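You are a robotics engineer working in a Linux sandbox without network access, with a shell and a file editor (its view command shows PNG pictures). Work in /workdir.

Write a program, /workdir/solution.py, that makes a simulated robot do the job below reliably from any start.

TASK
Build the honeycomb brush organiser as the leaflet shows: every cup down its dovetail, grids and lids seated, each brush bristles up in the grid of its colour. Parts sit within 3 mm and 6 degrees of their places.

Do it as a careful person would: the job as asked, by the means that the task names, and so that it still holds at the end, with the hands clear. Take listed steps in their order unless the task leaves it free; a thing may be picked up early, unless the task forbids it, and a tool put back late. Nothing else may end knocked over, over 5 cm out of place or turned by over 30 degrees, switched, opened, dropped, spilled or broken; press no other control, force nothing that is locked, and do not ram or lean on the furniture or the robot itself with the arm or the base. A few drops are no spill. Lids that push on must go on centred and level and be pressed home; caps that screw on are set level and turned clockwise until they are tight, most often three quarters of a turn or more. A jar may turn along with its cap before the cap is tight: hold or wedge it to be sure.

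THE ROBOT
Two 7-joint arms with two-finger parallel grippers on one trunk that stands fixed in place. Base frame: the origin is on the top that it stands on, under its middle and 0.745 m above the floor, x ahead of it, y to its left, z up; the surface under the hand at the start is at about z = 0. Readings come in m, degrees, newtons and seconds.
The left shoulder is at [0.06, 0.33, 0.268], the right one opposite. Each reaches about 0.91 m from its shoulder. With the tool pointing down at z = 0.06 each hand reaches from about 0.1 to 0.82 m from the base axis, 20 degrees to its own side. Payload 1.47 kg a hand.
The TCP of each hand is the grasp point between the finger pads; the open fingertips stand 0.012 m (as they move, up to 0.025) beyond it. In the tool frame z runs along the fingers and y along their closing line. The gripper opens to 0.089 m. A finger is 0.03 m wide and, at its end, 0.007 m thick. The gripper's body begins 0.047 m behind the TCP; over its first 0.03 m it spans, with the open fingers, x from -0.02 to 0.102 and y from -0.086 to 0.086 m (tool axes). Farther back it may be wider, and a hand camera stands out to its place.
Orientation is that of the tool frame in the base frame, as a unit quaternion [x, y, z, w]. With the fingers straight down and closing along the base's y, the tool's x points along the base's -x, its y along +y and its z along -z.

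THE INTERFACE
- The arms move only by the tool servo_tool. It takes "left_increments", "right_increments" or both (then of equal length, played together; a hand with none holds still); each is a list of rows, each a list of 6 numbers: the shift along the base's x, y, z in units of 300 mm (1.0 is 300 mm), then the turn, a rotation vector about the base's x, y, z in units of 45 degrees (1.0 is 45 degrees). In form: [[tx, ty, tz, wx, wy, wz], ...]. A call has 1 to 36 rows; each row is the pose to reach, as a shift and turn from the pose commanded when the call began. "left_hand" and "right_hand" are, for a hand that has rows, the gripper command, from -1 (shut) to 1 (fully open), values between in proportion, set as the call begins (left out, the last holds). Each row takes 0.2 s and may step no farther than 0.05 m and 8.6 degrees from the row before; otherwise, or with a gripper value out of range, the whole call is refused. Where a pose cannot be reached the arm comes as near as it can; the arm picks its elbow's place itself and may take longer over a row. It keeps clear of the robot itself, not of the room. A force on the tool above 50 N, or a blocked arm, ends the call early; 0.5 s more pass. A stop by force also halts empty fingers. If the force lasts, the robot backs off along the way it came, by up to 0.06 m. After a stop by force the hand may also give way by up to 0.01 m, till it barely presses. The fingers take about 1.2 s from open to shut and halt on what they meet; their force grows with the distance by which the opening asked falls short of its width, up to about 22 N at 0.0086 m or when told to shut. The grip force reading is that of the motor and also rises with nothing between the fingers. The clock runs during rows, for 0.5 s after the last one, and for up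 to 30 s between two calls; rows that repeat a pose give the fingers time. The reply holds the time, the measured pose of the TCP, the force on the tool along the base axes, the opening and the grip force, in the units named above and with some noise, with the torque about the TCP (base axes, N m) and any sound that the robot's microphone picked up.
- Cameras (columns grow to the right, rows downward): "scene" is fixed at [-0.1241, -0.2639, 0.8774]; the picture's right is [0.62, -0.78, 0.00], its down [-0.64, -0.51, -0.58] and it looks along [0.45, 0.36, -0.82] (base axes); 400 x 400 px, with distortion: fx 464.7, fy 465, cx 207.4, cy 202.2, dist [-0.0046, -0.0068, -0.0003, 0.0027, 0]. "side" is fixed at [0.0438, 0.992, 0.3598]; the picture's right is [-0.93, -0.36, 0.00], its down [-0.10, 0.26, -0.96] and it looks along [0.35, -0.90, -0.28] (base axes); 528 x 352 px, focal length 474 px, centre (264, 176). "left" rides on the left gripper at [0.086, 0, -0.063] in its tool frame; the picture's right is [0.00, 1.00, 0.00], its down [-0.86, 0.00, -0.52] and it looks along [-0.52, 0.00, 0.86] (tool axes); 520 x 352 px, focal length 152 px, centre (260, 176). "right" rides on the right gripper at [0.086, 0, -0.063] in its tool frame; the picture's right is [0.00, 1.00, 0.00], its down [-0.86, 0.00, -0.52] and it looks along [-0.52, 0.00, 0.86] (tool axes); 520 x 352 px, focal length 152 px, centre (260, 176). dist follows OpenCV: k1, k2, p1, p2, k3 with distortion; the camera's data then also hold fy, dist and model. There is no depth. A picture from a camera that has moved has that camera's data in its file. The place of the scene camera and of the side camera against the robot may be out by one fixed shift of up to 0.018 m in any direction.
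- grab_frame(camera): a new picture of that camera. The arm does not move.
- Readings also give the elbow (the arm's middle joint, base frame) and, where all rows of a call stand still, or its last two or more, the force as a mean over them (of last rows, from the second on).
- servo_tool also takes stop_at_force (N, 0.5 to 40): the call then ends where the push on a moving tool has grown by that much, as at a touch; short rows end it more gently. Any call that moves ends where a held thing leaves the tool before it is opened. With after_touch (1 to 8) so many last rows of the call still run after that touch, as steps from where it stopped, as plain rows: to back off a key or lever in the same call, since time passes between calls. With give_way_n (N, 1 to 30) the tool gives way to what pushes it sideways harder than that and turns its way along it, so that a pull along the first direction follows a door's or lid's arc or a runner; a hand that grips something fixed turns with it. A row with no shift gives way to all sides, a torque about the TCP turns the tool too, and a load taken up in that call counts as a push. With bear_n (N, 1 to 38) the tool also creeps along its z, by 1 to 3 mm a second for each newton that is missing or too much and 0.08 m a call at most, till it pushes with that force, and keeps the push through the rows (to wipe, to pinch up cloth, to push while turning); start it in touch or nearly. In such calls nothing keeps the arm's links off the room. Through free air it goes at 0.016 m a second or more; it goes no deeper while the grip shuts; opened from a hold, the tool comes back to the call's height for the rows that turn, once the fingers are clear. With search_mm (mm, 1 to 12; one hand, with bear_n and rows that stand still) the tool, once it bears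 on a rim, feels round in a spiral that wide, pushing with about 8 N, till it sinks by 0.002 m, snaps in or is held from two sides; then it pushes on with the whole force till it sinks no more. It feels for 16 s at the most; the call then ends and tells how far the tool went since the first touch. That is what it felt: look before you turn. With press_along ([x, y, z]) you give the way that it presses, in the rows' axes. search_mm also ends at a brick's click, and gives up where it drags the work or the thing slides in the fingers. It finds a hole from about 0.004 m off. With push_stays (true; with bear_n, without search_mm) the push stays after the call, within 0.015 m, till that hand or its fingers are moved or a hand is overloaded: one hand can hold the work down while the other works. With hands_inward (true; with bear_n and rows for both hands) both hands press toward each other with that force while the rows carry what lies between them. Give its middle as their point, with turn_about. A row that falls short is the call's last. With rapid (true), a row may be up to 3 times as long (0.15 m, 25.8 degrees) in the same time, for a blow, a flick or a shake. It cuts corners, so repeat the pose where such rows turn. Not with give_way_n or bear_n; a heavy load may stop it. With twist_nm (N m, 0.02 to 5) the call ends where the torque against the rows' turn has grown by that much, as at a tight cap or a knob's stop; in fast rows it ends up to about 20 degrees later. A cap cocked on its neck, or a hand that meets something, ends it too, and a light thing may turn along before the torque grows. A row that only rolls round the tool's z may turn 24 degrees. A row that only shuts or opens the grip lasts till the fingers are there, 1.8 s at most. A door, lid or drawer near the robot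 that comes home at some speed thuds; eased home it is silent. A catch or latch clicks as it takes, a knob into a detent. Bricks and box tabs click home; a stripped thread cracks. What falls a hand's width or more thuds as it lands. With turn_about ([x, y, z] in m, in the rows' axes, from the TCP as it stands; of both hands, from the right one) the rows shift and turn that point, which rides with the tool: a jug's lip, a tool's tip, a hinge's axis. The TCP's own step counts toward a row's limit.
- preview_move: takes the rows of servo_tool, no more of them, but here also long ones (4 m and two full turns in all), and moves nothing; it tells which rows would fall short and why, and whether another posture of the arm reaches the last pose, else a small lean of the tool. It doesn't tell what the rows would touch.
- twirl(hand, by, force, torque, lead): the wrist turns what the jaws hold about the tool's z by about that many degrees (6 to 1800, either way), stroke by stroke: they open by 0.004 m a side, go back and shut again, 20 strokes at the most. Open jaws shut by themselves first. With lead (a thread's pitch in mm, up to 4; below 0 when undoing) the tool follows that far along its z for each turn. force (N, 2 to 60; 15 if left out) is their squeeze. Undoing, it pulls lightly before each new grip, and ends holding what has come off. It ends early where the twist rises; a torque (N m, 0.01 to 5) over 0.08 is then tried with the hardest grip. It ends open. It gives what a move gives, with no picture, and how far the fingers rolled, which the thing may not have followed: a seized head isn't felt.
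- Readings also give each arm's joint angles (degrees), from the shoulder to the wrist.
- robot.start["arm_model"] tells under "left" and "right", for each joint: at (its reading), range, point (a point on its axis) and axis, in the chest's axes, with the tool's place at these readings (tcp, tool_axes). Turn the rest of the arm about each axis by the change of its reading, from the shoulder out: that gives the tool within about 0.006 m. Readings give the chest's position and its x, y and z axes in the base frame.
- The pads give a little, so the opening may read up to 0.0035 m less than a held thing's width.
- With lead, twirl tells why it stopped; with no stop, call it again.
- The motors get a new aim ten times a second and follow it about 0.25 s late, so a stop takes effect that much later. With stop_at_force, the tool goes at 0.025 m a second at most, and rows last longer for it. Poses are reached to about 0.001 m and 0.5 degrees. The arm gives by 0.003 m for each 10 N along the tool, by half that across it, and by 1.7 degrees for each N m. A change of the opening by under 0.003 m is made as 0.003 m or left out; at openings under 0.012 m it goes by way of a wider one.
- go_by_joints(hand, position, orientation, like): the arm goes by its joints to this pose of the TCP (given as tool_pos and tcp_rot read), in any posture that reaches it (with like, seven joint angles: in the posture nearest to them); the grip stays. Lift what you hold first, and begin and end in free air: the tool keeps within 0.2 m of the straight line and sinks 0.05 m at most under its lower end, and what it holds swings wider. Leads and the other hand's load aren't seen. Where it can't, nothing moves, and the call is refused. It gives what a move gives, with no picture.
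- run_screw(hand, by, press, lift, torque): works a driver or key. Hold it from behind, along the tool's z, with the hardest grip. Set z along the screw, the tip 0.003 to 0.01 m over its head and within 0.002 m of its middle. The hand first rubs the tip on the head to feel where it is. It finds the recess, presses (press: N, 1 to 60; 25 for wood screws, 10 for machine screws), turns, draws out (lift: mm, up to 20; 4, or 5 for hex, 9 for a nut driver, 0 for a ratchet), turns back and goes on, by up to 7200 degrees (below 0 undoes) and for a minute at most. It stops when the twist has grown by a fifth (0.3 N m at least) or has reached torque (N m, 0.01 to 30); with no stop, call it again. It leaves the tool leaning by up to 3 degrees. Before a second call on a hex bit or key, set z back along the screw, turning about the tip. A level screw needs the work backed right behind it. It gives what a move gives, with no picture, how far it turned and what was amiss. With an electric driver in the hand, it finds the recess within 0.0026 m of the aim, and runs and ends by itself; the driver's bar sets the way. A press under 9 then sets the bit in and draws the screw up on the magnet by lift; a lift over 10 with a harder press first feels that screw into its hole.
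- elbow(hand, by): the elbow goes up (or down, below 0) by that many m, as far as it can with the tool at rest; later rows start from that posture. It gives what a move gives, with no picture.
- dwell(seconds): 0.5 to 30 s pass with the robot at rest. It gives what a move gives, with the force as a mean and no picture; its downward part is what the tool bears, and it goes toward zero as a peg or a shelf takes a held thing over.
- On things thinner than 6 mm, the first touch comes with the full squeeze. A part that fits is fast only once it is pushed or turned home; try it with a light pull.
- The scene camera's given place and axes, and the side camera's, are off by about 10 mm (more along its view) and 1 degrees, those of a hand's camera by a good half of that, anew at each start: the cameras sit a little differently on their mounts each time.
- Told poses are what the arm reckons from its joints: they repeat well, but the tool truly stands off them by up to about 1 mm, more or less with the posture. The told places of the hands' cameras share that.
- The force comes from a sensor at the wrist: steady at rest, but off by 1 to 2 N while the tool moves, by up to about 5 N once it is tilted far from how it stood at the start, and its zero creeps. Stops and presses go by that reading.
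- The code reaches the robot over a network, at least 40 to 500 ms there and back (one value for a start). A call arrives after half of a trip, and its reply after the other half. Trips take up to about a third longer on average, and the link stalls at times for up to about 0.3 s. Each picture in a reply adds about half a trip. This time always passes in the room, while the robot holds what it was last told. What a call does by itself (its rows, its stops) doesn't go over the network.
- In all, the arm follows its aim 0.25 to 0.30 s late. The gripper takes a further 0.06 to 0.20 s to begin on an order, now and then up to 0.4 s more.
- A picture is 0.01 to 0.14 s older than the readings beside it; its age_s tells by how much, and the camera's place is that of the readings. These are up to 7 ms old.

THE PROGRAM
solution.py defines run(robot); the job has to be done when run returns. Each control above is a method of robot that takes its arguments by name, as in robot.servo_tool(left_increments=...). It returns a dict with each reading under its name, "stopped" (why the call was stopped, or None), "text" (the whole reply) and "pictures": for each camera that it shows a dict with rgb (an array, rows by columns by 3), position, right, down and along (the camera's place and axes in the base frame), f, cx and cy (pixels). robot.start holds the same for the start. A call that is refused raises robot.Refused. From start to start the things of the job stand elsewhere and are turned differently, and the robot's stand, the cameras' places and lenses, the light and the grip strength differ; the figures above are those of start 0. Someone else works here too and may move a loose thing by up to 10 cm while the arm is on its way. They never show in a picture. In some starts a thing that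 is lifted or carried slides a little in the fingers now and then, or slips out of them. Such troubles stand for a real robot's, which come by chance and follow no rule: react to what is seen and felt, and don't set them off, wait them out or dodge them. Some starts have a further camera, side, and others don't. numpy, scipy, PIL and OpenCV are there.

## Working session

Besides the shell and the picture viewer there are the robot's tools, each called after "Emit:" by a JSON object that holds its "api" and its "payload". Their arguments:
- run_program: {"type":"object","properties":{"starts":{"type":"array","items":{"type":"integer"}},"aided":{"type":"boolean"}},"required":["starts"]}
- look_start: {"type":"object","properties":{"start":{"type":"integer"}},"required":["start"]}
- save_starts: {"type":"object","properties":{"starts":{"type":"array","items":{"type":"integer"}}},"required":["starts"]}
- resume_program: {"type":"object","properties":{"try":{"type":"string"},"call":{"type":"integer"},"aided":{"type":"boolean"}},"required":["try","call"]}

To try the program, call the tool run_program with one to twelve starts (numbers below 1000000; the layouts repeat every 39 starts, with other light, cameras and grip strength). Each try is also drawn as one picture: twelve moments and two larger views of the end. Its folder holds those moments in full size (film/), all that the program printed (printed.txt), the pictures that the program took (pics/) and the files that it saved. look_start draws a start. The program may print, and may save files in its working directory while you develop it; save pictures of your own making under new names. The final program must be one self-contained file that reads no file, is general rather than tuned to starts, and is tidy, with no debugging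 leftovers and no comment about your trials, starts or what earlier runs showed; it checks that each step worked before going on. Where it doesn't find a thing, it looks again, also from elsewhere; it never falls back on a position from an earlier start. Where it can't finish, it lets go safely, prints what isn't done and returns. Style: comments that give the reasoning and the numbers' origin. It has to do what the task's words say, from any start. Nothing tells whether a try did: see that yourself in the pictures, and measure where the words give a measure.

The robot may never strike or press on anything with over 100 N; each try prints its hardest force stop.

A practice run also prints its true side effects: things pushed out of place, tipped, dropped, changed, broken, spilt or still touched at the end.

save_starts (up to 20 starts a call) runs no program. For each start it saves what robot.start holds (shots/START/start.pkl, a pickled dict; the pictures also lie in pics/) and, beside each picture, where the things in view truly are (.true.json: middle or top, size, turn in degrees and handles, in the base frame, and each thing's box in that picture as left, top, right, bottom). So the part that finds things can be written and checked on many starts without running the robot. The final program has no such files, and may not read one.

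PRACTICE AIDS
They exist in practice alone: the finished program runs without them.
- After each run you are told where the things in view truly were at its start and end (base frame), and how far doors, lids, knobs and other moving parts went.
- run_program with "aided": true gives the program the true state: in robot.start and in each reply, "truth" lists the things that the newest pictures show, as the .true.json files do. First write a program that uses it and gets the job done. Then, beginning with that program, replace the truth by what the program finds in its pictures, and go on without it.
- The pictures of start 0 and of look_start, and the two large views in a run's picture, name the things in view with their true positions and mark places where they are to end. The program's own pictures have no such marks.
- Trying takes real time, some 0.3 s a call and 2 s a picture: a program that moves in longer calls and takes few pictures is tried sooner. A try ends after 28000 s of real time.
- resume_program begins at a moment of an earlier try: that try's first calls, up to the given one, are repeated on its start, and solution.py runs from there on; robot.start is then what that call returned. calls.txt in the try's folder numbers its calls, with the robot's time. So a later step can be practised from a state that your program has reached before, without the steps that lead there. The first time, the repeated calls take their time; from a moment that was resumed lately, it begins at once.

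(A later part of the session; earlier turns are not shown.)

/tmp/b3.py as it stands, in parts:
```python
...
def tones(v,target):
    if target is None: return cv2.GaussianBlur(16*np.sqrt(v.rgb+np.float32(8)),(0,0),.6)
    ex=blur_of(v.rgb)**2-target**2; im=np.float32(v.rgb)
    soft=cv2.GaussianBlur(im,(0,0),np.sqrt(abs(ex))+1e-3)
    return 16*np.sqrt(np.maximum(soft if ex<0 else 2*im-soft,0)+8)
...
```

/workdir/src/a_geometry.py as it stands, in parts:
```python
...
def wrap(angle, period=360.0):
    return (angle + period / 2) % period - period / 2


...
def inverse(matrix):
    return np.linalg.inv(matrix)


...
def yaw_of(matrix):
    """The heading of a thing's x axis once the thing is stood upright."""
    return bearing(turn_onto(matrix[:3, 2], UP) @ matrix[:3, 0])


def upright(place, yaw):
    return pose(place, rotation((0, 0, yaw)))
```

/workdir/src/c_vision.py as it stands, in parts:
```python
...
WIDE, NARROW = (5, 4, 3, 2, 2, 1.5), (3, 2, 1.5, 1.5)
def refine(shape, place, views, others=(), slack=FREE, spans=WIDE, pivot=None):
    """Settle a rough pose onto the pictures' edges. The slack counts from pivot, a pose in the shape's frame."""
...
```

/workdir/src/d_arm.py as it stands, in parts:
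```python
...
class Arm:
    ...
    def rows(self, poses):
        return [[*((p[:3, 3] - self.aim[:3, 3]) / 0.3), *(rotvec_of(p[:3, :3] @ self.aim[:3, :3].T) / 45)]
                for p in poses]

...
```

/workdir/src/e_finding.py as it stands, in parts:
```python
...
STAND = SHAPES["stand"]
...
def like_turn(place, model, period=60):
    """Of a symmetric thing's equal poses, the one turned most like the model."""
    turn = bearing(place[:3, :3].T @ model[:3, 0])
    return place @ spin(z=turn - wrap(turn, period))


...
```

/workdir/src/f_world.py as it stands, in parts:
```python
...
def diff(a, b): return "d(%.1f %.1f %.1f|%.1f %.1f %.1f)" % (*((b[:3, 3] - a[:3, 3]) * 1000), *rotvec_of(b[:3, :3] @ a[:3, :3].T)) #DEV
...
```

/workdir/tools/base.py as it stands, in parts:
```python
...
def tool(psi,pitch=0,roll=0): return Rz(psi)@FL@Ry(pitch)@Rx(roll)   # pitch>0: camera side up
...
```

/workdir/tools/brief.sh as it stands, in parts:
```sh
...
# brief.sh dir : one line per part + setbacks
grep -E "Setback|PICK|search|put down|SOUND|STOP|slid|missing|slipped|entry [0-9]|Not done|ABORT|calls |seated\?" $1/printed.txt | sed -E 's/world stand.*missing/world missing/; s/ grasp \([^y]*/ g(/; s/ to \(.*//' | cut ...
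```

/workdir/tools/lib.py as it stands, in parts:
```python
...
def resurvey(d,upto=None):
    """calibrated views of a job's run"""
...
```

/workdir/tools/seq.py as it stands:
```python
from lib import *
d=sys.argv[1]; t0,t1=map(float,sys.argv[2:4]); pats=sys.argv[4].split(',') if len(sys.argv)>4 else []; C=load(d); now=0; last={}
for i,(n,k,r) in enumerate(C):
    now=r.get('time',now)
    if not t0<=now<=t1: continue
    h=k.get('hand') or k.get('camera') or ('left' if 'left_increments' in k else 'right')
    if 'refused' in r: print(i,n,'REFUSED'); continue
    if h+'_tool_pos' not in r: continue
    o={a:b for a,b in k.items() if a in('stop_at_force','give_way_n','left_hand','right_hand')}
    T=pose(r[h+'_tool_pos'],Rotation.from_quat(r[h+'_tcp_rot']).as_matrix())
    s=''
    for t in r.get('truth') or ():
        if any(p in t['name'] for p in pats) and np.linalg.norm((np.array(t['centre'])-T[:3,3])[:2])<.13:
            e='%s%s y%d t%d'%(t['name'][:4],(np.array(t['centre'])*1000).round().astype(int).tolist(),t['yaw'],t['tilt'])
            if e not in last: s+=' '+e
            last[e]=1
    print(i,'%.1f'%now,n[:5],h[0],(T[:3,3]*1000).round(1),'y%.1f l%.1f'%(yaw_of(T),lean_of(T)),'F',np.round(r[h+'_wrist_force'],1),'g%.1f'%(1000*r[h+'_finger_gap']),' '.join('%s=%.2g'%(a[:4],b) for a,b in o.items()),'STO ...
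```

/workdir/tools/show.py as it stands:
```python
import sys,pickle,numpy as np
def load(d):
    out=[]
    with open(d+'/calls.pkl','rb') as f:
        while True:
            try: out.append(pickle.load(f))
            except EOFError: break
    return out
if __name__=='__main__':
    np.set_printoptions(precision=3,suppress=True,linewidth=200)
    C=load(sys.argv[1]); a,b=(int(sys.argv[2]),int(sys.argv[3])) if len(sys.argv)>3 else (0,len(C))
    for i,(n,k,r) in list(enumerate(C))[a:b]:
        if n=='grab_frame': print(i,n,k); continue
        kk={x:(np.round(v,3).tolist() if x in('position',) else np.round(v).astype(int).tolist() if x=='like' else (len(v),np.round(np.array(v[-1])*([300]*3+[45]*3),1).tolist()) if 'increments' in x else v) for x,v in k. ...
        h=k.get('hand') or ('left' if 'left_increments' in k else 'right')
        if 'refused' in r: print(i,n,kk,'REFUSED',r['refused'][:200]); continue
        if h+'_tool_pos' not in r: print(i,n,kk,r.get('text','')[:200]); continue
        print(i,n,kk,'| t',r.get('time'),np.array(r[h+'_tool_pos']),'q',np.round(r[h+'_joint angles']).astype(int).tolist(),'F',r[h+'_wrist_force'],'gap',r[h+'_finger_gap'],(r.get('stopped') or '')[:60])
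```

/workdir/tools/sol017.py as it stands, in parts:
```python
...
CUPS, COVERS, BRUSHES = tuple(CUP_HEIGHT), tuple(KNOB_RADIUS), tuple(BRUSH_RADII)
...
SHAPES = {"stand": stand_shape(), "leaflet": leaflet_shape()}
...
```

```bash
cd /workdir && grep -vE "travel|  free|rail |sight |ends " runs/021_start25/printed.txt | sed -E 's/world stand.*missing/world missing/' | cut -c1-130 | awk '$1+0>=609 || f{f=1; print}' | head -120; ./py tools/seq.py runs/021_start25 925 945 low,stand,tall,med
```

```text
609 seated? low 0.41 331 d(-2.1 -2.2 -2.2|-0.9 1.5 3.5) home 0.37 d(-0.7 -1.4 -0.0|0.0 -0.0 0.6)
Setback: the low is not seated.
618 world missing ['low']
618 PICK low (0.322 0.582 0.006 y-166 t1) left grasp (-0.003 -0.002 0.059 y-150 t0) cost 0.6 0.0 1.3  to (0.257 0.230 0.026 y-36 t
631 down d(0.5 -0.0 0.1|-0.2 -0.1 -0.4) [-0.3  0.1  0.4]
633 grip 0.0513 [-0.3  0.2  0.5]
   STOP 405 servo_tool stopped in row 8 (left hand): the held thing left the tool; the commanded pose is now the measured one
   SOUND 405 heard: thud
Setback: the left hand was stopped on its way.
The part has slipped out of the fingers.
647 world missing ['low']
665 PICK low (0.362 0.621 0.025 y-112 t89) left grasp (0.009 -0.000 0.031 y180 t60) cost 3.0 0.0 0.0  to (0.432 0.298 -0.000 y135 
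686 down d(0.6 -0.2 0.4|-0.3 0.1 0.1) [0.1 0.1 0.3]
688 grip 0.0593 [0.1 0.1 0.3]
690 put down low (0.432 0.298 0.000 y135 t0)
699 held low d(0.3 1.3 -0.6|0.2 1.3 -0.1) TRUE(-0.6 -0.4 -0.0 t1/1.3)
710 PICK low (0.434 0.297 -0.002 y135 t2) left grasp (-0.003 -0.002 0.059 y30 t0) cost 0.3 0.0 1.3  to (0.257 0.230 0.026 y-36 t0)
724 down d(0.0 -0.6 0.2|0.4 0.3 -0.0) [ 0.2 -0.1  0.2]
726 grip 0.0513 [0.  0.  0.3]
732 held low d(0.2 1.7 -1.1|-0.5 -0.1 0.4) TRUE(1.2 0.1 -1.7 t1/0.6)
732 stand 0.42 353 d(0.3 0.2 0.0|0.0 0.0 0.1)
734 held low d(0.4 1.7 -1.1|-0.4 0.0 0.4) TRUE(1.5 0.1 -1.8 t1/0.2)
734 stand 0.39 313 d(0.0 0.1 0.0|0.0 -0.0 -0.2)
739 entry [-0.  0.  0.] d(-0.9 -0.1 -0.6|0.2 0.1 0.0) [-5.7  0.3  0.9]
740 lower 5 d(-0.7 0.1 48.3|-0.0 0.2 -0.1) [-5.2 -0.1  2.5]
741 lower 10 d(-0.9 -0.2 48.6|0.1 0.2 0.0) [-5.6 -0.1  3.2]
744 entry [ 1.5 -1.1  0. ] d(1.8 -0.7 -0.8|-0.0 -0.0 0.2) [-8.1  2.   2.9]
745 lower 5 d(2.5 -1.4 48.5|-0.4 -0.1 0.2) [-4.6 -1.1  3.3]
746 lower 10 d(3.2 -2.3 48.2|-0.4 -0.6 0.1) [-2.3 -1.1  1.4]
750 entry [-1.1 -1.5  0. ] d(-1.2 -1.7 -0.1|-0.4 -0.2 0.0) [0.2 0.1 0. ]
752 lower 5 d(-0.5 -1.5 29.6|-0.3 -0.5 0.0) [ 0.7 -0.2  0.7]
754 lower 12 d(-0.3 -2.3 29.5|-0.2 -0.6 0.1) [0.2 0.5 1.7]
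755 lower 25 d(0.1 -2.2 29.2|-0.1 -0.7 0.2) [1.5 1.4 0.4]
Setback: the low does not go down into its place.
758 held low d(-0.9 1.5 -1.6|0.0 -0.1 0.2) TRUE(1.5 -0.4 -2.6 t1/0.5)
758 stand 0.40 353 d(1.6 0.6 0.0|0.0 0.0 -1.6)
760 held low d(-0.8 1.5 -1.6|0.0 -0.0 0.3) TRUE(1.5 -1.1 -2.4 t1/0.2)
760 stand 0.38 310 d(0.4 -0.3 0.0|0.0 -0.0 0.4)
764 entry [-0.  0.  0.] d(-0.1 -0.6 0.7|0.1 0.3 0.1) [-4.7 -0.9  3.8]
765 lower 5 d(-0.0 -0.7 49.8|0.1 0.2 0.1) [ 0.2 -0.1  0.2]
766 lower 10 d(0.3 -0.5 49.9|-0.3 0.1 0.2) [0.1 0.3 0.1]
770 entry [ 1.4 -1.1  0. ] d(0.9 -1.0 0.7|-0.2 0.1 -0.3) [-6.3 -0.4  6.1]
771 lower 5 d(1.4 -1.2 50.2|-0.3 0.3 -0.3) [-1.7 -0.4  1.4]
772 lower 10 d(3.1 -1.0 50.8|-0.1 0.0 0.1) [ 0.  -0.1  1.2]
778 entry [-1.1 -1.4  0. ] d(-1.1 -1.5 -0.8|-0.1 0.1 -0.0) [ 0.3  0.  -0.4]
780 lower 5 d(-1.4 -1.5 31.6|-0.2 0.1 -0.0) [-0.2  0.  -0.2]
781 lower 12 d(-2.0 -1.9 28.4|-0.1 0.1 -0.0) [-0.7 -0.2  1.3]
782 lower 25 d(-2.0 -2.0 27.5|-0.1 0.1 -0.0) [ 0.1 -0.1  0.2]
Setback: the low does not go down into its place.
786 slid
786 held low d(-0.5 1.3 -4.6|0.2 0.2 0.2) TRUE(1.3 -0.4 -0.8 t0/0.1)
786 stand 0.44 354 d(0.3 0.3 0.0|0.0 0.0 -0.2)
788 held low d(0.3 0.0 -0.4|0.1 0.0 -0.3) TRUE(0.8 -0.3 0.0 t0/0.1)
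788 stand 0.40 308 d(0.1 0.1 0.0|0.0 -0.0 0.0)
792 entry [-0.  0.  0.] d(-0.3 0.4 0.0|-0.3 -0.3 0.1) [-1.6 -1.1  0.2]
793 lower 5 d(-0.3 -0.1 51.8|-0.2 -0.3 0.2) [-0.9 -0.1  0.2]
794 lower 10 d(-0.4 -0.0 51.7|-0.2 -0.2 0.1) [-0.9 -0.1  0.8]
798 entry [ 1.4 -1.1  0. ] d(0.7 -0.9 0.3|-0.2 0.4 -0.1) [-6.4  0.1  2.5]
798 lower 5 d(0.9 -0.9 52.2|-0.5 0.3 -0.2) [-4.9 -0.9  2.1]
800 lower 10 d(1.0 -1.3 52.1|-0.3 0.3 -0.1) [-4.5 -0.8  2.1]
803 entry [-1.1 -1.4  0. ] d(-1.0 -1.7 0.7|0.0 -0.3 -0.1) [ 0.4 -0.3 -0.4]
804 lower 5 d(-1.3 -1.5 36.2|-0.1 -0.2 -0.2) [-1.3 -2.3  0.3]
806 lower 12 d(-1.5 -1.7 35.6|-0.4 -0.1 -0.4) [-0.2 -0.2 -0.4]
807 lower 25 d(-1.6 -2.0 33.3|-0.2 -0.1 -0.4) [-0.9  0.2  1.4]
Setback: the low does not go down into its place.
810 held low d(-0.4 -0.0 -0.4|0.3 -0.2 -0.2) TRUE(0.8 -0.7 -0.2 t0/0.1)
810 stand 0.44 350 d(0.4 0.2 0.0|0.0 0.0 -0.3)
813 held low d(-0.1 0.0 -0.5|0.2 0.0 -0.3) TRUE(0.6 -0.2 -0.8 t0/0.1)
813 stand 0.42 308 d(-0.2 -0.3 0.0|0.0 -0.0 0.0)
816 entry [-0.  0.  0.] d(-0.5 0.1 0.1|-0.1 0.4 0.2) [-2.9  1.8  1. ]
818 lower 5 d(-0.7 0.3 48.9|-0.3 0.0 0.1) [-0.9  0.6 -0.1]
819 lower 10 d(-0.3 0.2 49.0|-0.4 0.4 0.0) [-0.5 -0.3 -0.1]
822 entry [ 1.4 -1.1  0. ] d(0.5 -0.6 -0.2|-0.0 0.0 0.0) [-8.8 -0.4  3.9]
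823 lower 5 d(0.6 -0.8 48.8|-0.0 0.1 -0.1) [-0.6 -0.3  0.5]
824 lower 10 d(0.6 -1.3 48.3|-0.0 0.1 0.0) [-0.5 -0.1  0.4]
827 entry [-1.1 -1.4  0. ] d(-1.5 -2.0 0.4|-0.0 0.0 0.0) [-0.1 -0.1 -0.3]
829 lower 5 d(-1.5 -1.8 30.4|0.1 0.1 0.0) [-0.2  0.   1.1]
830 lower 12 d(-1.5 -1.8 30.4|0.1 0.1 0.0) [-0.3  0.1  1. ]
832 lower 25 d(-1.4 -1.8 30.3|0.1 0.1 0.0) [-0.5  0.4  1.2]
Setback: the low does not go down into its place.
834 put down low (0.438 0.292 0.000 y-45 t0)
841 held low d(0.0 -0.2 -0.9|0.4 0.3 -0.0) TRUE(0.6 -0.8 -1.2 t0/0.3)
850 PICK low (0.438 0.293 -0.002 y-46 t1) left grasp (-0.003 -0.002 0.059 y30 t0) cost 0.3 0.0 1.6  to (0.260 0.232 0.012 y-38 t0)
858 down d(0.2 -0.3 -0.7|-0.2 0.0 0.0) [0.  0.  0.4]
860 grip 0.0513 [0.  0.  0.4]
864 held low d(-0.1 1.2 -0.2|0.2 -0.2 0.1) TRUE(0.5 -0.8 -0.7 t0/0.3)
864 stand 0.44 354 d(0.5 0.4 0.0|0.0 0.0 -0.3)
866 held low d(0.2 1.2 -0.3|0.1 0.1 0.0) TRUE(-0.1 -0.1 -0.7 t0/0.3)
866 stand 0.42 316 d(0.2 -0.2 0.0|0.0 -0.0 -0.0)
870 entry [-0.  0.  0.] d(-0.5 0.1 0.1|-0.1 0.2 0.0) [-4.6 -1.3  1.5]
871 lower 5 d(-0.4 -0.1 66.1|-0.1 0.3 -0.1) [-0.7 -0.3  0. ]
872 lower 10 d(-0.6 -0.2 66.0|0.1 0.1 -0.1) [-0.9  0.   0.6]
875 entry [ 1.4 -1.1  0. ] d(1.0 -1.0 0.0|-0.1 0.3 0.0) [-9.6 -0.5  5.2]
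876 lower 5 d(0.8 -1.1 65.8|0.0 -0.1 -0.1) [-5.5 -0.9  2.3]
878 lower 10 d(1.2 -1.2 65.9|-0.2 0.2 -0.1) [-5.5 -0.4  3. ]
881 entry [-1.1 -1.4  0. ] d(0.2 -0.9 0.4|0.0 0.0 0.2) [-0.3  0.2 -0.4]
882 lower 5 d(-0.0 -1.2 58.7|0.0 0.0 0.2) [ 0.4  0.3 -0.3]
883 lower 10 d(-0.2 -1.4 57.7|0.0 0.0 0.2) [-0.2  0.  -0.3]
886 entry [1.1 1.4 0. ] d(1.1 1.1 0.3|-0.1 0.3 -0.2) [-4.4 -3.7  0.5]
888 lower 5 d(1.1 1.3 66.2|-0.1 0.3 -0.2) [-2.8 -1.2  1.1]
889 lower 10 d(-0.0 2.4 65.5|-0.1 -0.1 -0.3) [-3.9 -0.7  2. ]
Setback: the low does not find its way in.
892 put down low (0.437 0.290 0.000 y0 t0)
898 held low d(-1.5 1.2 0.0|0.1 -2.9 0.1) TRUE(0.3 -1.0 0.1 t3/2.9)
907 PICK low (0.436 0.291 -0.000 y1 t1) left grasp (-0.003 0.002 0.059 y-30 t0) cost 0.3 0.0 0.8  to (0.254 0.181 0.012 y22 t0)
914 down d(-0.2 -0.3 0.4|-0.2 -0.0 0.2) [ 0.  -0.1  0.1]
916 grip 0.0513 [-0.2  0.   0.3]
921 held low d(-3.7 1.0 -0.0|0.3 -3.7 0.4) TRUE(0.9 -0.1 -0.7 t4/3.8)
921 stand 0.44 358 d(0.8 0.7 0.0|0.0 0.0 -0.5)
923 held low d(-2.8 0.9 -0.4|0.2 -3.2 0.5) TRUE(0.1 0.2 -0.4 t1/0.7)
923 stand 0.44 353 d(0.4 -0.1 0.0|0.0 -0.0 0.0)
926 entry [-0. -0.  0.] d(0.2 -0.0 -0.2|0.4 -0.2 -0.0) [ 0.  -0.2 -0.3]
927 lower 5 d(-0.2 -0.2 57.7|0.3 -0.1 -0.0) [-0.2 -0.4 -0.3]
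930 lower 10 d(-0.2 -1.5 22.3|-0.4 -0.4 -0.3) [-1.8 -2.8 -0.3]
931 lower 12 d(-0.4 -2.0 12.3|-0.0 -1.0 0.2) [-0.8  0.1  1.8]
933 lower 25 d(-0.2 -2.5 11.9|0.6 -0.7 0.4) [-1.   0.1  1.3]
Setback: the low does not go down into its place.
933 put down low (0.438 0.298 0.000 y45 t0)
934 slid
934 held low d(-7.1 1.7 -1.3|-0.5 -8.8 0.3) TRUE(0.1 -0.1 -0.1 t7/5.5)
617 925.9 servo l [250.6 183.3 137.2] y-180.0 l3.3 F [ 0.  -0.2 -0.3] g51.3    hone[303, 202, 36] y-93 t0 tall[349, 222, 58] y21 t0 tall[344, 172, 58] y-37 t0 medi[298, 152, 47] y-98 t0 medi[310, 251, 47] y79 t0 low [258, 184, 102] y-158 t1
618 927.3 servo l [250.2 183.1 129.1] y175.9 l3.2 F [-0.2 -0.4 -0.3] g51.3 stop=5 STOP  medi[309, 251, 47] y80 t0 low [257, 184, 94] y-158 t1
619 929.9 servo l [250.2 181.8  93.7] y154.6 l3.6 F [-1.8 -2.8 -0.3] g51.3 stop=10 STOP  tall[343, 173, 58] y-38 t0 medi[298, 153, 47] y-98 t0 medi[310, 251, 47] y80 t0 low [258, 182, 59] y-158 t1
620 931.4 servo l [250.  181.3  83.7] y170.5 l4.1 F [-0.8  0.1  1.8] g51.3 stop=12 give=2 STOP  tall[344, 173, 58] y-38 t0 low [258, 182, 49] y-158 t0
621 932.8 servo l [250.2 180.8  83.3] y-173.1 l3.8 F [-1.   0.1  1.3] g51.3 stop=25 give=2 STOP  low [258, 182, 48] y-158 t1
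622 934.4 go_by l [433.7 298.4 189.5] y-168.2 l3.3 F [-0.4 -0.2 -0.4] g51.3    hone[406, 248, 36] y-88 t0 tall[448, 273, 58] y31 t0 tall[450, 224, 58] y-28 t0 medi[408, 198, 47] y-87 t0 medi[406, 298, 47] y89 t0 low [438, 301, 154] y-135 t7
624 936.9 servo l [440.7 295.5 114.1] y-164.5 l10.2 F [-0.2  0.1  2.3] g51.3  STOP  tall[449, 273, 58] y30 t0 low [448, 299, 128] y-135 t1
625 937.8 servo l [440.8 295.5 114.1] y-164.5 l10.2 F [-0.4  0.1  2.9] g51.3 left=-1  
626 939.4 servo l [439.4 296.  188.6] y-164.1 l10.0 F [-0.2 -0.2 -0.3] g51.3    low [446, 300, 202] y-135 t1
627 940.4 go_by l [431.8 297.4 188.3] y-158.0 l9.0 F [-0.2 -0.2 -0.5] g51.3    low [439, 301, 202] y-135 t1
629 943.0 servo l [440.7 296.9 114.1] y-163.0 l10.1 F [-0.8 -0.2  2.3] g51.3  STOP  hone[406, 247, 36] y-88 t0 tall[449, 274, 58] y31 t0 medi[405, 298, 47] y90 t0 low [447, 301, 128] y-135 t0
630 943.9 servo l [440.9 296.9 114.1] y-163.0 l10.1 F [-0.9  0.1  3.4] g51.3 left=-1   low [448, 301, 128] y-135 t0
```

```bash
cd /workdir && grep -H VERDICT runs/02[01]_*/printed.txt runs/019_*/printed.txt | sed 's/runs\///; s/\/printed.txt:VERDICT//; s/ t0//g' | cut -c1-330
```

```text
020_start0 ta 0.2,0 y0 | ta 0.9,0 y-1 | me 0.2,0 y0 | me 0.2,0 y0 | lo 49.9,-0 y61 | lo 1.1,-0 y1 | li 1.0,1 y-1 | li 53.5,1 y-1 | li 91.7,-22 y-1 | li 1.1,0 y-1 | bg 1.7,1 y-1 | pg 0.5,1 y1 | bb 2.5,0 y0 | bb 0.9,0 y0 | bb 1.6,0 y0 | pb 0.9,0 t1 y0 | pb 1.2,0 y0 | pb 1.4,0 y0
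020_start2 ta 1.2,0 y1 | ta 0.2,0 y0 | me 1.0,0 y0 | me 1.5,0 y2 | lo 0.4,-0 y0 | lo 49.6,-0 y-60 | li 0.7,1 y1 | li 52.3,1 y1 | li 91.0,-22 y1 | li 1.5,0 y2 | bg 0.3,1 y0 | pg 1.5,1 y1 | bb 0.8,0 y0 | bb 1.3,0 y0 | bb 1.2,0 y0 | pb 0.3,0 t2 y0 | pb 1.4,0 y0 | pb 0.7,0 t5 y0
020_start4 
020_start9 ta 1.0,0 y2 | ta 1.2,0 y1 | me 1.1,0 y1 | me 0.2,0 y1 | lo 202.4,-12 y-175 | lo 229.2,-12 y125 | li 53.6,1 y-1 | li 0.8,1 y-1 | li 52.2,-22 y-1 | li 1.3,0 y1 | bg 1.1,1 y1 | pg 0.5,1 y1 | bb 1.3,0 y0 | bb 1.2,0 t5 y0 | bb 1.0,0 t4 y0 | pb 0.5,0 t2 y0 | pb 0.1,0 y0 | pb 0.3,0 y0
021_start11 ta 0.7,0 y1 | ta 1.0,0 y-1 | me 0.7,0 y1 | me 0.5,0 y-1 | lo 50.7,-0 y61 | lo 1.2,-0 y1 | li 53.8,1 y1 | li 1.4,1 y1 | li 51.5,-22 y1 | li 0.3,0 y0 | bg 1.7,1 y-1 | pg 0.8,1 y2 | bb 1.1,0 y0 | bb 2.6,0 y0 | bb 1.5,0 t3 y0 | pb 1.4,0 y0 | pb 0.4,0 y0 | pb 0.5,0 y0
021_start14 ta 0.3,0 y0 | ta 0.4,0 y0 | me 0.3,0 y0 | me 0.7,0 y-1 | lo 0.3,-0 y0 | lo 49.7,-0 y-60 | li 0.9,1 y0 | li 52.0,1 y-0 | li 90.8,-22 y0 | li 1.6,0 y-1 | bg 1.3,1 y2 | pg 0.7,1 y0 | bb 0.8,0 y0 | bb 1.2,0 y0 | bb 1.7,0 y0 | pb 1.5,0 y0 | pb 1.0,0 y0 | pb 1.4,0 t1 y0
021_start22 ta 1.4,0 y-1 | ta 1.1,0 y2 | me 1.6,0 y0 | me 1.0,0 y-1 | lo 1.1,-0 y-1 | lo 49.9,-0 y-61 | li 52.5,1 y0 | li 0.5,1 y0 | li 53.3,-22 y0 | li 1.5,0 y-1 | bg 2.0,1 y2 | pg 2.0,1 y0 | bb 2.5,0 t2 y0 | bb 1.3,0 y0 | bb 0.6,0 y0 | pb 2.7,0 t2 y0 | pb 1.1,0 t1 y0 | pb 2.0,0 t2 y0
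021_start36 ta 0.9,0 y0 | ta 1.3,0 y-1 | me 0.2,0 y0 | me 0.8,0 y1 | lo 0.9,-0 y1 | lo 48.9,-0 y-59 | li 0.6,1 y1 | li 0.9,1 y1 | li 52.4,-22 y1 | li 52.8,-22 y1 | bg 0.9,1 y-1 | pg 1.3,1 y1 | bb 0.4,0 y0 | bb 0.4,0 y0 | bb 0.5,0 t1 y0 | pb 1.0,0 y0 | pb 0.6,0 y0 | pb 0.5,0 t2 y0
021_start4 ta 1.2,0 y0 | ta 0.8,0 y0 | me 1.4,0 y1 | me 0.9,0 y1 | lo 1.0,-0 y1 | lo 48.8,-0 y-59 | li 1.4,1 y1 | li 51.5,1 y1 | li 90.5,-22 y1 | li 1.0,0 y1 | bg 0.9,1 y0 | pg 1.5,1 y0 | bb 0.6,0 t2 y0 | bb 1.7,0 y0 | bb 1.0,0 t1 y0 | pb 1.9,0 y0 | pb 1.6,0 y0 | pb 1.5,0 y0
021_start5 ta 0.7,0 y1 | ta 1.2,0 y1 | me 0.5,0 y1 | me 0.7,0 y0 | lo 50.1,-0 y60 | lo 0.3,-0 y0 | li 1.8,1 y0 | li 52.3,1 y-0 | li 90.2,-22 y0 | li 1.0,0 y0 | bg 1.8,1 y1 | pg 0.3,1 y1 | bb 1.9,0 y0 | bb 2.2,0 y0 | bb 1.9,0 y0 | pb 1.2,0 y0 | pb 0.6,0 t1 y0 | pb 1.3,0 t1 y0
```

```bash
cd /workdir && cat > /tmp/c1.py <<'EOF'
from lib import *
# stand measured in single pictures while a cup is held over it: stand alone against compound
import b3
for d in sys.argv[1:]:
    C,A,V,stand=resurvey(d); rows=[]
    for v in V:
        r=C[v.n][2]; s=r.get('snap')
        if not s or s['held'] not in CUPS or np.linalg.norm((v.tool-stand)[:2,3])>.09: continue
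        v.fields={'tones':b3.tones(v,.8)}
        tr=[t for t in r['truth'] if 'stand' in t['name']]
        if not tr: continue
        T=like_turn(upright(np.array(tr[0]['centre'])*[1,1,0],tr[0]['yaw']),stand)
        held=(SHAPES[s['held']],v.tool@inverse(s['grasp']))
        others=[(SHAPES[k],p) for k,p,b in s['things'] if k!='stand']+[held]
        cur=[p for k,p,b in s['things'] if k=='stand'][0]
        f=refine(STAND,stand,[v],others,(2,2,.01,.01,.01,.01),WIDE)
        g=refine(STAND,stand,[v],others,(2,2,.01,.01,.01,2),WIDE)
        rows.append((v.t,f.seen,f.support,*((f.pose-T)[:2,3]*1000),*((g.pose-T)[:2,3]*1000),wrap(yaw_of(g.pose)-yaw_of(T)),*((cur-T)[:2,3]*1000),wrap(yaw_of(cur)-yaw_of(T))))
    print(d,diff(T,stand))
    for r in rows[:24:2] if len(rows)>14 else rows[1::2]: print('  %4.0f seen %3.0f sup %.2f fixed %4.1f %4.1f | free %4.1f %4.1f y%4.1f | run %4.1f %4.1f y%4.1f'%r)
EOF
cp /tmp/b3.py tools/b3.py; ./py /tmp/c1.py runs/021_start{25,22,4,36,11,14}
```

```text
runs/021_start25 d(-3.0 -2.0 0.0|0.0 0.0 3.0)
   216 seen  81 sup 0.65 fixed  0.0  0.0 | free  0.0  0.0 y-0.2 | run -0.2 -0.1 y-0.1
   316 seen  91 sup 0.75 fixed -0.2  0.2 | free -0.2  0.2 y 0.2 | run  0.3  0.1 y-0.3
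   323 seen  91 sup 0.77 fixed -0.3  0.1 | free -0.3  0.1 y 0.3 | run -0.2 -0.1 y-1.5
   330 seen  89 sup 0.77 fixed -0.3 -0.1 | free -0.3 -0.1 y 0.2 | run -0.5  0.0 y-2.4
   394 seen  91 sup 0.75 fixed -0.3  0.0 | free -0.3  0.0 y 0.4 | run  0.2 -0.2 y-3.2
   410 seen  90 sup 0.77 fixed -0.2 -0.0 | free -0.2 -0.0 y 0.3 | run -0.4 -0.1 y-4.6
   427 seen  91 sup 0.74 fixed -0.0 -0.5 | free -0.0 -0.5 y 0.1 | run  0.3 -0.3 y-4.7
   468 seen  18 sup 0.69 fixed  0.0 -0.4 | free  0.0 -0.5 y-0.5 | run  0.5 -0.7 y-5.4
   513 seen  86 sup 0.76 fixed  0.7 -0.8 | free  0.7 -0.8 y-0.6 | run -0.1  0.1 y-5.5
   529 seen  89 sup 0.73 fixed  0.1 -0.9 | free  0.1 -0.9 y-0.7 | run  0.6 -1.0 y-5.4
   575 seen  85 sup 0.73 fixed -0.3 -0.2 | free -0.3 -0.2 y 0.1 | run  0.8 -0.9 y-5.0
   579 seen  83 sup 0.71 fixed -0.0 -0.6 | free -0.1 -0.6 y 0.2 | run  0.2 -1.3 y-4.9
runs/021_start22 d(1.0 0.0 0.0|0.0 0.0 0.0)
   163 seen  96 sup 0.77 fixed  0.4 -0.1 | free  0.4 -0.1 y-0.2 | run  0.6 -0.2 y 0.2
   206 seen  86 sup 0.65 fixed  0.3 -0.7 | free  0.4 -0.7 y-0.1 | run  0.1 -0.6 y-0.5
   258 seen  90 sup 0.79 fixed  0.9 -0.2 | free  0.9 -0.2 y 0.2 | run  1.0 -0.1 y-0.1
   290 seen  90 sup 0.81 fixed  1.0 -0.5 | free  1.0 -0.5 y 0.1 | run  0.5 -0.0 y-0.4
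   340 seen  83 sup 0.78 fixed  1.0 -0.3 | free  0.9 -0.3 y 0.2 | run  1.0  0.1 y-0.5
   457 seen  86 sup 0.70 fixed  1.1 -0.2 | free  1.1 -0.2 y-0.3 | run  1.2  0.5 y-0.7
runs/021_start4 d(1.0 2.0 0.0|0.0 0.0 1.0)
   196 seen   5 sup 0.37 fixed -0.1 -0.2 | free -0.1 -0.2 y 0.0 | run -0.0  0.1 y-0.4
   219 seen   4 sup 0.26 fixed -0.1 -0.0 | free -0.1 -0.1 y 0.0 | run -0.0  0.1 y-0.4
   224 seen  32 sup 0.47 fixed -0.2  0.2 | free -0.2  0.3 y 0.1 | run -0.0  0.1 y-0.4
   247 seen  38 sup 0.45 fixed -0.1 -0.3 | free -0.1 -0.4 y-0.2 | run  1.0  0.1 y-0.4
   269 seen  38 sup 0.31 fixed -0.2  0.9 | free -0.3  1.0 y 1.0 | run  1.0  2.1 y 0.6
   448 seen  99 sup 0.78 fixed  0.1  0.5 | free  0.1  0.5 y 0.4 | run -0.3  0.2 y 0.5
   546 seen  17 sup 0.64 fixed  0.0  0.9 | free  0.0  1.0 y 0.9 | run -0.0  0.2 y 0.5
   609 seen  86 sup 0.81 fixed  0.2  0.4 | free  0.2  0.4 y 0.5 | run  0.2  0.4 y 1.0
   765 seen  86 sup 0.78 fixed -0.1 -0.6 | free -0.1 -0.6 y 0.5 | run  0.2 -0.1 y 1.0
   838 seen   8 sup 0.62 fixed  0.4  0.1 | free  0.4  0.1 y 1.2 | run  0.1 -0.3 y 0.9
   885 seen  82 sup 0.79 fixed -0.0  0.6 | free -0.0  0.6 y 0.4 | run  0.4  0.5 y 0.9
runs/021_start36 d(0.0 -1.0 0.0|0.0 0.0 0.0)
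   152 seen  98 sup 0.82 fixed  0.5 -1.0 | free  0.5 -1.0 y-0.2 | run  0.6 -0.6 y 0.0
   185 seen  93 sup 0.79 fixed  0.7 -0.4 | free  0.7 -0.4 y-0.3 | run  0.1 -0.6 y 0.2
   224 seen  12 sup 0.64 fixed  0.8 -1.1 | free  0.8 -1.1 y-0.1 | run  1.0 -0.4 y 0.5
   261 seen  87 sup 0.86 fixed  0.6 -0.8 | free  0.6 -0.8 y-0.2 | run  0.6 -0.9 y 0.6
   311 seen  86 sup 0.89 fixed  0.3 -0.3 | free  0.3 -0.3 y-0.3 | run  0.6 -0.7 y 0.6
   349 seen  84 sup 0.86 fixed  0.4 -0.1 | free  0.4 -0.1 y-0.0 | run  0.2 -0.6 y 0.5
runs/021_start11 d(0.0 0.0 0.0|0.0 0.0 0.0)
   175 seen  97 sup 0.77 fixed  0.3 -0.4 | free  0.3 -0.4 y 0.0 | run  0.5  0.2 y-0.1
   257 seen  94 sup 0.82 fixed  0.2 -0.0 | free  0.2 -0.0 y 0.0 | run  0.4  0.3 y-0.0
   303 seen  90 sup 0.82 fixed  0.2  0.0 | free  0.2  0.0 y 0.2 | run  0.8  0.2 y-0.3
   333 seen  90 sup 0.82 fixed  0.1 -0.2 | free  0.1 -0.2 y 0.1 | run  0.6  0.0 y-0.3
   365 seen  86 sup 0.81 fixed -0.1 -0.3 | free -0.1 -0.3 y-0.1 | run  0.5 -0.1 y-0.4
   396 seen  84 sup 0.74 fixed  0.0 -0.0 | free  0.0 -0.1 y-0.2 | run  0.3  0.0 y-0.3
runs/021_start14 d(0.0 0.0 0.0|0.0 0.0 0.0)
   164 seen  98 sup 0.83 fixed  0.5  0.1 | free  0.5  0.1 y 0.0 | run  0.5  0.3 y-0.1
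   194 seen  94 sup 0.76 fixed  0.7  0.1 | free  0.7  0.2 y 0.1 | run  0.7 -0.1 y 0.0
   239 seen  88 sup 0.79 fixed  0.5 -0.1 | free  0.5 -0.1 y 0.1 | run  0.9 -0.2 y 0.3
   274 seen  89 sup 0.73 fixed  0.5 -0.2 | free  0.5 -0.2 y 0.2 | run  0.6 -0.2 y 0.2
   306 seen  89 sup 0.83 fixed  0.6 -0.0 | free  0.6 -0.0 y 0.1 | run  1.1 -0.2 y 0.2
   340 seen  84 sup 0.81 fixed  0.5 -0.3 | free  0.5 -0.3 y 0.2 | run  1.2 -0.2 y 0.4
```

```bash
cd /workdir && grep -vE "travel|  free|rail |ends " runs/021_start4/printed.txt | sed -E 's/world stand.*missing/world missing/' | cut -c1-140 | head -100; ./py tools/seq.py runs/021_start4 190 222 tall,stand
```

```text
51 calibrated left 6 0.83 (0.201 0.187 0.000 y53 t0) d(-2.1 -9.3 -8.4|-0.7 0.1 0.4)
90 calibrated right 5 0.80 (0.201 0.187 0.000 y-68 t0) d(1.8 7.8 5.1|-0.6 0.4 -0.5)
90 world missing ['black brush']
134 world missing []
160 PICK tall (0.225 0.353 -0.001 y89 t0) left grasp (-0.013 -0.007 0.076 y30 t60) cost 0.7 0.0 0.2  to (0.233 0.229 0.012 y-127 t0)
169 sight tall 0.66 72 like 1.00 d(0.0 0.1 0.1|-0.1 -0.1 -0.3)
172 sight tall 0.70 77 like 1.00 d(0.3 -0.2 0.4|0.1 -0.2 0.4)
176 down d(0.2 -0.6 -0.1|-0.2 -0.0 -0.2) [2.1 0.  0. ]
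179 grip 0.0513 [ 2.3 -0.4 -0.1]
   REFUSED go_by_joints it found no way there; nothing moved
   REFUSED go_by_joints it found no way there; nothing moved
   REFUSED go_by_joints it found no way there; nothing moved
196 held tall d(0.3 0.5 -0.7|-0.1 -0.8 -0.0) TRUE(18.9 0.9 -6.3 t30/0.7)
196 stand 0.34 5 d(-0.2 -0.2 0.0|-0.0 0.0 -0.0)
200 held tall d(-0.3 0.0 0.2|-0.1 0.2 0.0) TRUE(19.1 1.4 -6.8 t31/1.0)
200 stand 0.75 32 d(-0.3 -0.1 0.0|0.0 0.0 -0.1)
205 entry [0. 0. 0.] d(-0.5 -0.6 -0.2|0.5 -0.0 0.1) [ 2.9 -1.9  0.1]
208 lower 5 d(-0.1 -0.3 41.3|0.6 -0.1 0.2) [ 3.1 -2.5  0.3]
209 lower 12 d(1.8 1.3 39.8|0.2 -0.1 0.2) [ 3.2 -2.   0.4]
212 lower 25 d(10.8 18.5 0.8|-3.4 1.6 -0.5) [4.5 5.2 9.5]
Setback: the tall does not go down into its place.
219 held tall d(0.3 -0.1 0.6|-0.1 0.9 0.1) TRUE(23.0 0.8 -14.3 t55/1.1)
219 stand 0.30 4 d(-0.2 -0.2 0.0|-0.0 0.0 -0.0)
222 held tall d(2.9 -0.2 0.4|0.1 0.5 0.0) TRUE(20.6 1.1 -14.4 t54/0.4)
222 stand 0.43 28 d(-0.4 0.1 -0.0|0.0 -0.0 0.1)
224 held tall d(2.3 0.2 0.0|-0.1 0.3 0.1) TRUE(20.5 0.2 -14.2 t54/0.4)
224 stand 0.48 31 d(-0.3 -0.1 0.0|0.0 0.0 0.2)
230 entry [0. 0. 0.] d(-0.5 -0.3 0.9|-0.2 -0.2 0.3) [ 2.8 -2.6  0.2]
233 lower 5 d(-0.3 -0.1 31.8|-0.2 -0.1 0.4) [ 2.8 -1.6  0.6]
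234 lower 12 d(1.4 1.5 29.5|-0.7 0.1 0.3) [ 2.7 -2.3  0.2]
236 lower 25 d(8.9 13.1 0.7|-3.3 1.8 0.6) [5.2 6.3 8. ]
Setback: the tall does not go down into its place.
243 held tall d(-0.4 -0.3 0.4|-0.1 0.8 -0.0) TRUE(24.9 1.1 -18.7 t67/0.8)
243 stand 0.29 4 d(-0.6 -0.3 0.0|-0.0 0.0 -0.0)
247 held tall d(0.4 -0.3 0.3|-0.1 0.3 -0.1) TRUE(24.6 1.1 -18.6 t67/0.5)
247 stand 0.44 35 d(-1.3 -0.5 0.0|0.0 -0.0 0.0)
252 entry [0. 0. 0.] d(-0.5 -0.5 -0.3|-0.0 -0.2 0.2) [ 2.6 -2.2  0.2]
255 lower 5 d(0.6 -0.2 28.1|-0.1 -0.3 0.1) [ 3.  -2.1  0.5]
256 lower 12 d(2.1 1.2 26.5|-0.6 -0.3 0.2) [ 3.2 -2.1  0.6]
259 lower 25 d(6.6 11.4 0.4|-3.0 0.7 0.4) [ 5.9  1.2 12.9]
Setback: the tall does not go down into its place.
265 held tall d(2.0 -0.2 0.7|0.0 1.0 -0.1) TRUE(21.6 1.0 -23.1 t87/1.1)
265 stand 0.29 4 d(-0.5 -0.3 0.0|-0.0 0.0 -0.0)
269 held tall d(1.9 -0.2 -0.3|-0.1 0.1 -0.2) TRUE(20.8 1.7 -22.2 t86/1.0)
269 stand 0.31 37 d(-1.4 -1.3 0.0|0.0 -0.0 0.2)
274 entry [0. 0. 0.] d(0.2 0.3 -0.0|0.2 0.2 -0.1) [ 2.8 -2.6  0.2]
277 lower 5 d(0.8 -0.2 18.3|-0.1 0.1 0.1) [ 3.6 -2.7  0.8]
279 lower 12 d(1.8 0.2 16.1|-1.2 -0.0 0.3) [ 2.7 -2.4  0.3]
281 lower 25 d(5.0 2.1 9.5|-3.6 -0.1 0.9) [ 2.8 -2.6  0.2]
Setback: the tall does not go down into its place.
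285 put down tall (0.322 0.082 0.000 y-135 t0)
298 held tall d(0.4 0.4 0.3|0.0 0.2 0.2) TRUE(24.7 0.1 -23.9 t91/0.6)
310 sight tall 0.15 71 like 1.00 d(2.7 0.9 -0.8|0.2 -0.6 -0.4)
Setback: the tall is not where it was.
323 world missing []
344 PICK tall (0.401 0.353 0.026 y-23 t90) left grasp (-0.005 0.008 0.075 y-60 t60) cost 2.7 0.0 0.1  to (0.327 0.320 0.000 y0 t0)
375 sight tall 0.66 84 like 1.00 d(-0.3 0.4 0.1|-0.1 0.4 0.3)
379 sight tall 0.72 85 like 1.00 d(0.4 -0.4 -0.1|0.1 0.0 -0.2)
383 down d(0.0 -0.1 0.2|-0.2 0.0 -0.0) [0.6 0.3 0. ]
386 grip 0.0591 [0.6 0.2 0. ]
389 put down tall (0.328 0.322 0.000 y-45 t0)
404 held tall d(0.4 0.9 -0.6|-0.2 -0.1 -0.1) TRUE(-1.4 0.6 0.6 t0/0.2)
416 sight tall 0.74 77 like 1.00 d(0.5 -0.3 -1.0|0.1 0.1 -0.2)
426 PICK tall (0.328 0.322 0.001 y-45 t0) left grasp (0.001 0.001 0.089 y30 t15) cost 0.2 0.0 0.5  to (0.233 0.229 0.012 y-127 t0)
431 sight tall 0.59 79 like 1.00 d(-0.3 0.0 -0.6|-0.1 0.0 0.4)
434 sight tall 0.67 85 like 1.00 d(0.1 0.0 -0.0|0.0 0.1 0.4)
438 down d(0.0 0.3 0.7|-0.0 0.2 0.1) [ 1.1 -0.2 -0.1]
440 grip 0.0513 [ 1.2 -0.3  0.4]
445 held tall d(-0.0 0.9 -0.6|0.1 0.0 0.5) TRUE(0.1 0.3 -0.1 t0/0.2)
445 stand 0.82 98 d(-1.3 -1.9 0.0|-0.0 0.0 -0.0)
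448 held tall d(-0.1 0.7 -0.5|0.2 0.1 0.4) TRUE(-0.5 -0.1 -0.0 t1/0.5)
448 stand 0.80 98 d(0.2 0.2 0.0|0.0 0.0 -0.2)
452 entry [0. 0. 0.] d(0.3 -0.2 0.2|0.2 0.0 -0.2) [-0.1  0.4 -0.6]
456 lower 5 d(-0.1 -0.8 0.7|0.4 0.4 -0.5) [-0.9  1.   0.4]
462 stand 0.80 100 d(0.0 -0.2 0.0|0.0 0.0 0.1)
462 seated? tall 0.62 77 d(-0.1 -0.7 -0.3|-0.1 0.3 -0.7) home 0.59 d(0.0 -0.8 -0.0|0.0 0.0 -0.7)
469 PICK tall (0.312 0.049 0.030 y-126 t91) left grasp (0.008 0.000 0.083 y-0 t30) cost 2.3 0.7 0.0  to (0.330 0.313 -0.000 y-90 t0)
488 sight tall 0.84 70 like 1.00 d(0.3 0.1 -0.4|0.8 0.6 0.3)
492 sight tall 0.72 94 like 1.00 d(0.0 -0.2 0.4|0.1 -0.4 -0.2)
498 down d(-0.2 -0.4 0.6|0.3 0.1 -0.2) [ 3.5 -1.9  0.7]
500 grip 0.0591 [ 3.7 -1.8  0.6]
502 put down tall (0.330 0.313 0.000 y-90 t0)
512 held tall d(-0.8 1.0 -0.2|-0.1 -0.2 0.3) TRUE(-0.0 0.0 -0.0 t0/0.5)
524 sight tall 0.68 92 like 1.00 d(0.4 -0.3 -0.3|0.2 0.3 0.4)
524 PICK tall (0.331 0.313 0.000 y-90 t0) left grasp (-0.003 0.002 0.092 y150 t0) cost 0.3 0.1 0.7  to (0.252 0.178 0.012 y172 t0)
529 sight tall 0.69 76 like 1.00 d(0.2 -0.2 -0.0|-0.8 -0.3 -0.0)
532 sight tall 0.71 83 like 1.00 d(0.1 0.6 0.3|0.0 0.1 -0.3)
536 down d(0.6 -0.2 0.0|0.0 -0.1 0.2) [ 0.6 -0.1  0. ]
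538 grip 0.0513 [ 0.8 -0.1  0.2]
543 held tall d(0.4 0.5 -0.6|0.2 -0.1 0.0) TRUE(-1.0 0.4 0.5 t1/0.3)
543 stand 0.66 39 d(-0.3 0.3 0.0|-0.0 0.0 -0.3)
546 held tall d(0.2 0.8 -0.5|0.1 -0.1 0.1) TRUE(-1.4 -0.1 0.1 t0/0.3)
546 stand 0.64 31 d(0.2 0.1 -0.0|-0.0 0.0 -0.3)
553 entry [ 0. -0.  0.] d(0.5 -0.4 0.5|-0.3 0.1 0.0) [ 0.8  0.1 -0.4]
557 lower 5 d(0.2 -0.5 10.0|-0.2 0.3 0.0) [ 0.6 -0.3 -0.5]
559 lower 12 d(0.8 -1.0 0.7|-0.1 0.4 -0.1) [-0.1  0.1  1. ]
564 stand 0.69 84 d(0.5 0.7 0.0|-0.0 0.0 0.3)
564 seated? tall 0.75 81 d(0.8 -1.6 0.9|-0.3 0.2 0.1) home 0.72 d(0.3 -1.0 0.0|0.0 0.0 -0.0)
577 PICK medium (0.233 0.471 0.005 y10 t12) left grasp (-0.003 -0.002 0.070 y30 t0) cost 0.0 0.6 0.5 F to (0.180 0.235 0.012 y-67 t0)
   REFUSED go_by_joints it found no way there; nothing moved
83 190.5 go_by l [178.3 290.2 205.9] y-160.8 l37.9 F [26.9 -4.7  1.1] g51.3    hone[201, 187, 36] y173 t0 tall[166, 285, 185] y132 t67
84 go_by_joints REFUSED
85 193.7 go_by l [189.7 255.5 198.8] y-32.7 l47.8 F [ 3.  -1.2 -0.2] g51.3    tall[179, 239, 184] y95 t51
86 196.5 go_by l [235.6 244.  206.2] y82.5 l60.0 F [ 2.8 -2.6  0. ] g51.3    tall[231, 222, 196] y50 t30
89 200.0 servo l [239.  249.4 154.4] y82.6 l60.7 F [ 3.1 -2.7  0.5] g51.3    tall[235, 227, 144] y49 t31
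91 202.2 servo l [238.2 248.4 154.4] y83.0 l60.0 F [ 2.8 -2.7  0.3] g51.3 stop=5   tall[234, 227, 144] y49 t30
92 203.7 servo l [235.3 244.4 154.4] y83.2 l60.0 F [ 3.2 -2.   0.1] g51.3    tall[231, 222, 144] y49 t30
93 205.1 servo l [234.5 243.3 154.3] y82.8 l59.3 F [ 2.9 -1.9  0.1] g51.3    tall[230, 222, 144] y50 t30
94 207.6 servo l [234.9 243.6 129.8] y82.9 l59.2 F [ 3.1 -2.5  0.3] g51.3 stop=5 STOP  tall[231, 222, 119] y50 t29
95 209.2 servo l [236.8 245.2 128.3] y83.0 l59.6 F [ 3.2 -2.   0.4] g51.3 stop=12 give=2 STOP  tall[232, 223, 118] y49 t30
96 212.0 servo l [245.8 262.4  89.3] y80.4 l63.4 F [4.5 5.2 9.5] g51.3 stop=25 give=2   tall[242, 245, 87] y36 t57
97 213.3 servo l [245.8 262.5  88.8] y80.4 l63.3 F [3.9 5.1 7.8] g51.3 left=-1   tall[242, 246, 87] y35 t58
98 215.7 servo l [242.5 258.4 205.1] y80.7 l62.9 F [ 2.9 -2.5  0.2] g51.3    tall[239, 242, 203] y36 t58
99 217.1 servo l [246.5 262.3 206.8] y80.3 l63.3 F [ 3.3 -2.7  0.3] g51.3    tall[243, 246, 205] y35 t58
100 218.6 go_by l [235.2 244.  206.2] y83.0 l60.0 F [ 3.  -2.5  0.3] g51.3    tall[231, 227, 203] y37 t55
103 222.0 servo l [238.5 248.  156.2] y82.3 l59.0 F [ 2.9 -2.3  0. ] g51.3    tall[235, 231, 153] y38 t54
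```

```bash
cd /workdir && sed -n '/^179 grip/,/^200 stand/p' runs/021_start4/printed.txt | cut -c1-160; ./py tools/seq.py runs/021_start4 176 191 tall; grep -h "  free" runs/021_start*/printed.txt | awk '{m=($3>$5)?$3:$5; b=int(m*20)/20; h[b]++} END{for(k in h) print k,h[k]}' | sort -n | tr '\n' ';'; grep -h "  free" runs/021_start4/printed.txt | head -14 | cut -c1-60
```

```text
179 grip 0.0513 [ 2.3 -0.4 -0.1]
182 travel left (0.235 0.244 0.206 y83 t120) [-33, -36, 0, 165, 41, 98, -143] 2
   REFUSED go_by_joints it found no way there; nothing moved
   REFUSED go_by_joints it found no way there; nothing moved
   REFUSED go_by_joints it found no way there; nothing moved
196   free 0.21 > 0.26 63 d(-15.1 -0.2 3.6|0.1 14.1 0.0)
196 held tall d(0.3 0.5 -0.7|-0.1 -0.8 -0.0) TRUE(18.9 0.9 -6.3 t30/0.7)
196 stand 0.34 5 d(-0.2 -0.2 0.0|-0.0 0.0 -0.0)
200   free 0.16 > 0.29 69 d(5.1 -0.2 -0.2|0.1 14.0 0.1)
200 held tall d(-0.3 0.0 0.2|-0.1 0.2 0.0) TRUE(19.1 1.4 -6.8 t31/1.0)
200 stand 0.75 32 d(-0.3 -0.1 0.0|0.0 0.0 -0.1)
76 176.3 servo l [232.2 340.   75.9] y-61.3 l59.8 F [2.1 0.  0. ] g64.8 stop=5   tall[225, 357, 46] y-91 t0
77 178.8 servo l [232.1 340.1  76.1] y-60.7 l59.8 F [ 2.3 -0.4 -0.1] g51.3 left=-1  
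78 181.5 servo l [231.9 340.3 206.1] y-60.7 l59.8 F [ 2.2 -0.5 -0.6] g51.3    tall[225, 357, 176] y-91 t0
79 go_by_joints REFUSED
80 185.4 go_by l [195.4 325.8 202.5] y58.1 l43.2 F [34.8 -1.1 -3.5] g55.2    tall[173, 321, 174] y-115 t58
81 go_by_joints REFUSED
82 188.0 go_by l [190.7 308.5 207.5] y128.3 l37.2 F [29.9 -5.2  4.3] g56.4    tall[170, 303, 180] y-178 t65
83 190.5 go_by l [178.3 290.2 205.9] y-160.8 l37.9 F [26.9 -4.7  1.1] g51.3    tall[166, 285, 185] y132 t67
84 go_by_joints REFUSED
0.15 1;0.2 7;0.25 3;0.35 2;0.4 1;0.45 10;0.5 26;0.55 12;0.6 36;0.65 43;0.7 50;0.75 42;0.8 12;0.85 2;196   free 0.21 > 0.26 63 d(-15.1 -0.2 3.6|0.1 14.1 0.0)
200   free 0.16 > 0.29 69 d(5.1 -0.2 -0.2|0.1 14.0 0.1)
219   free 0.20 > 0.23 75 d(0.5 0.4 -1.1|0.0 -11.6 0.1)
222   free 0.23 > 0.24 76 d(5.9 0.4 -1.6|-0.2 -11.1 0.0)
224   free 0.26 > 0.25 69 d(2.7 0.2 -0.8|-0.2 0.1 0.1)
243   free 0.12 > 0.19 77 d(6.0 0.4 -0.2|-0.1 -12.2 -0.2)
247   free 0.16 > 0.22 77 d(6.7 0.5 -0.9|-0.2 -10.5 0.0)
265   free 0.20 > 0.23 69 d(1.9 -0.4 -1.2|0.0 1.6 -0.2)
269   free 0.19 > 0.24 67 d(1.4 -0.6 -2.7|-0.1 9.4 -0.2)
298   free 0.20 > 0.22 69 d(5.7 -0.6 -0.3|-0.3 0.6 -0.1)
404   free 0.77 > 0.79 69 d(0.5 0.7 -0.5|-0.2 -0.1 -0.1)
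445   free 0.68 > 0.68 100 d(-0.2 0.8 -0.5|0.1 0.0 0.5)
448   free 0.65 > 0.65 100 d(-0.0 0.8 -0.6|0.1 -0.0 0.4)
512   free 0.78 > 0.79 83 d(-0.5 0.7 -0.4|-0.1 -0.3 0.3)
```

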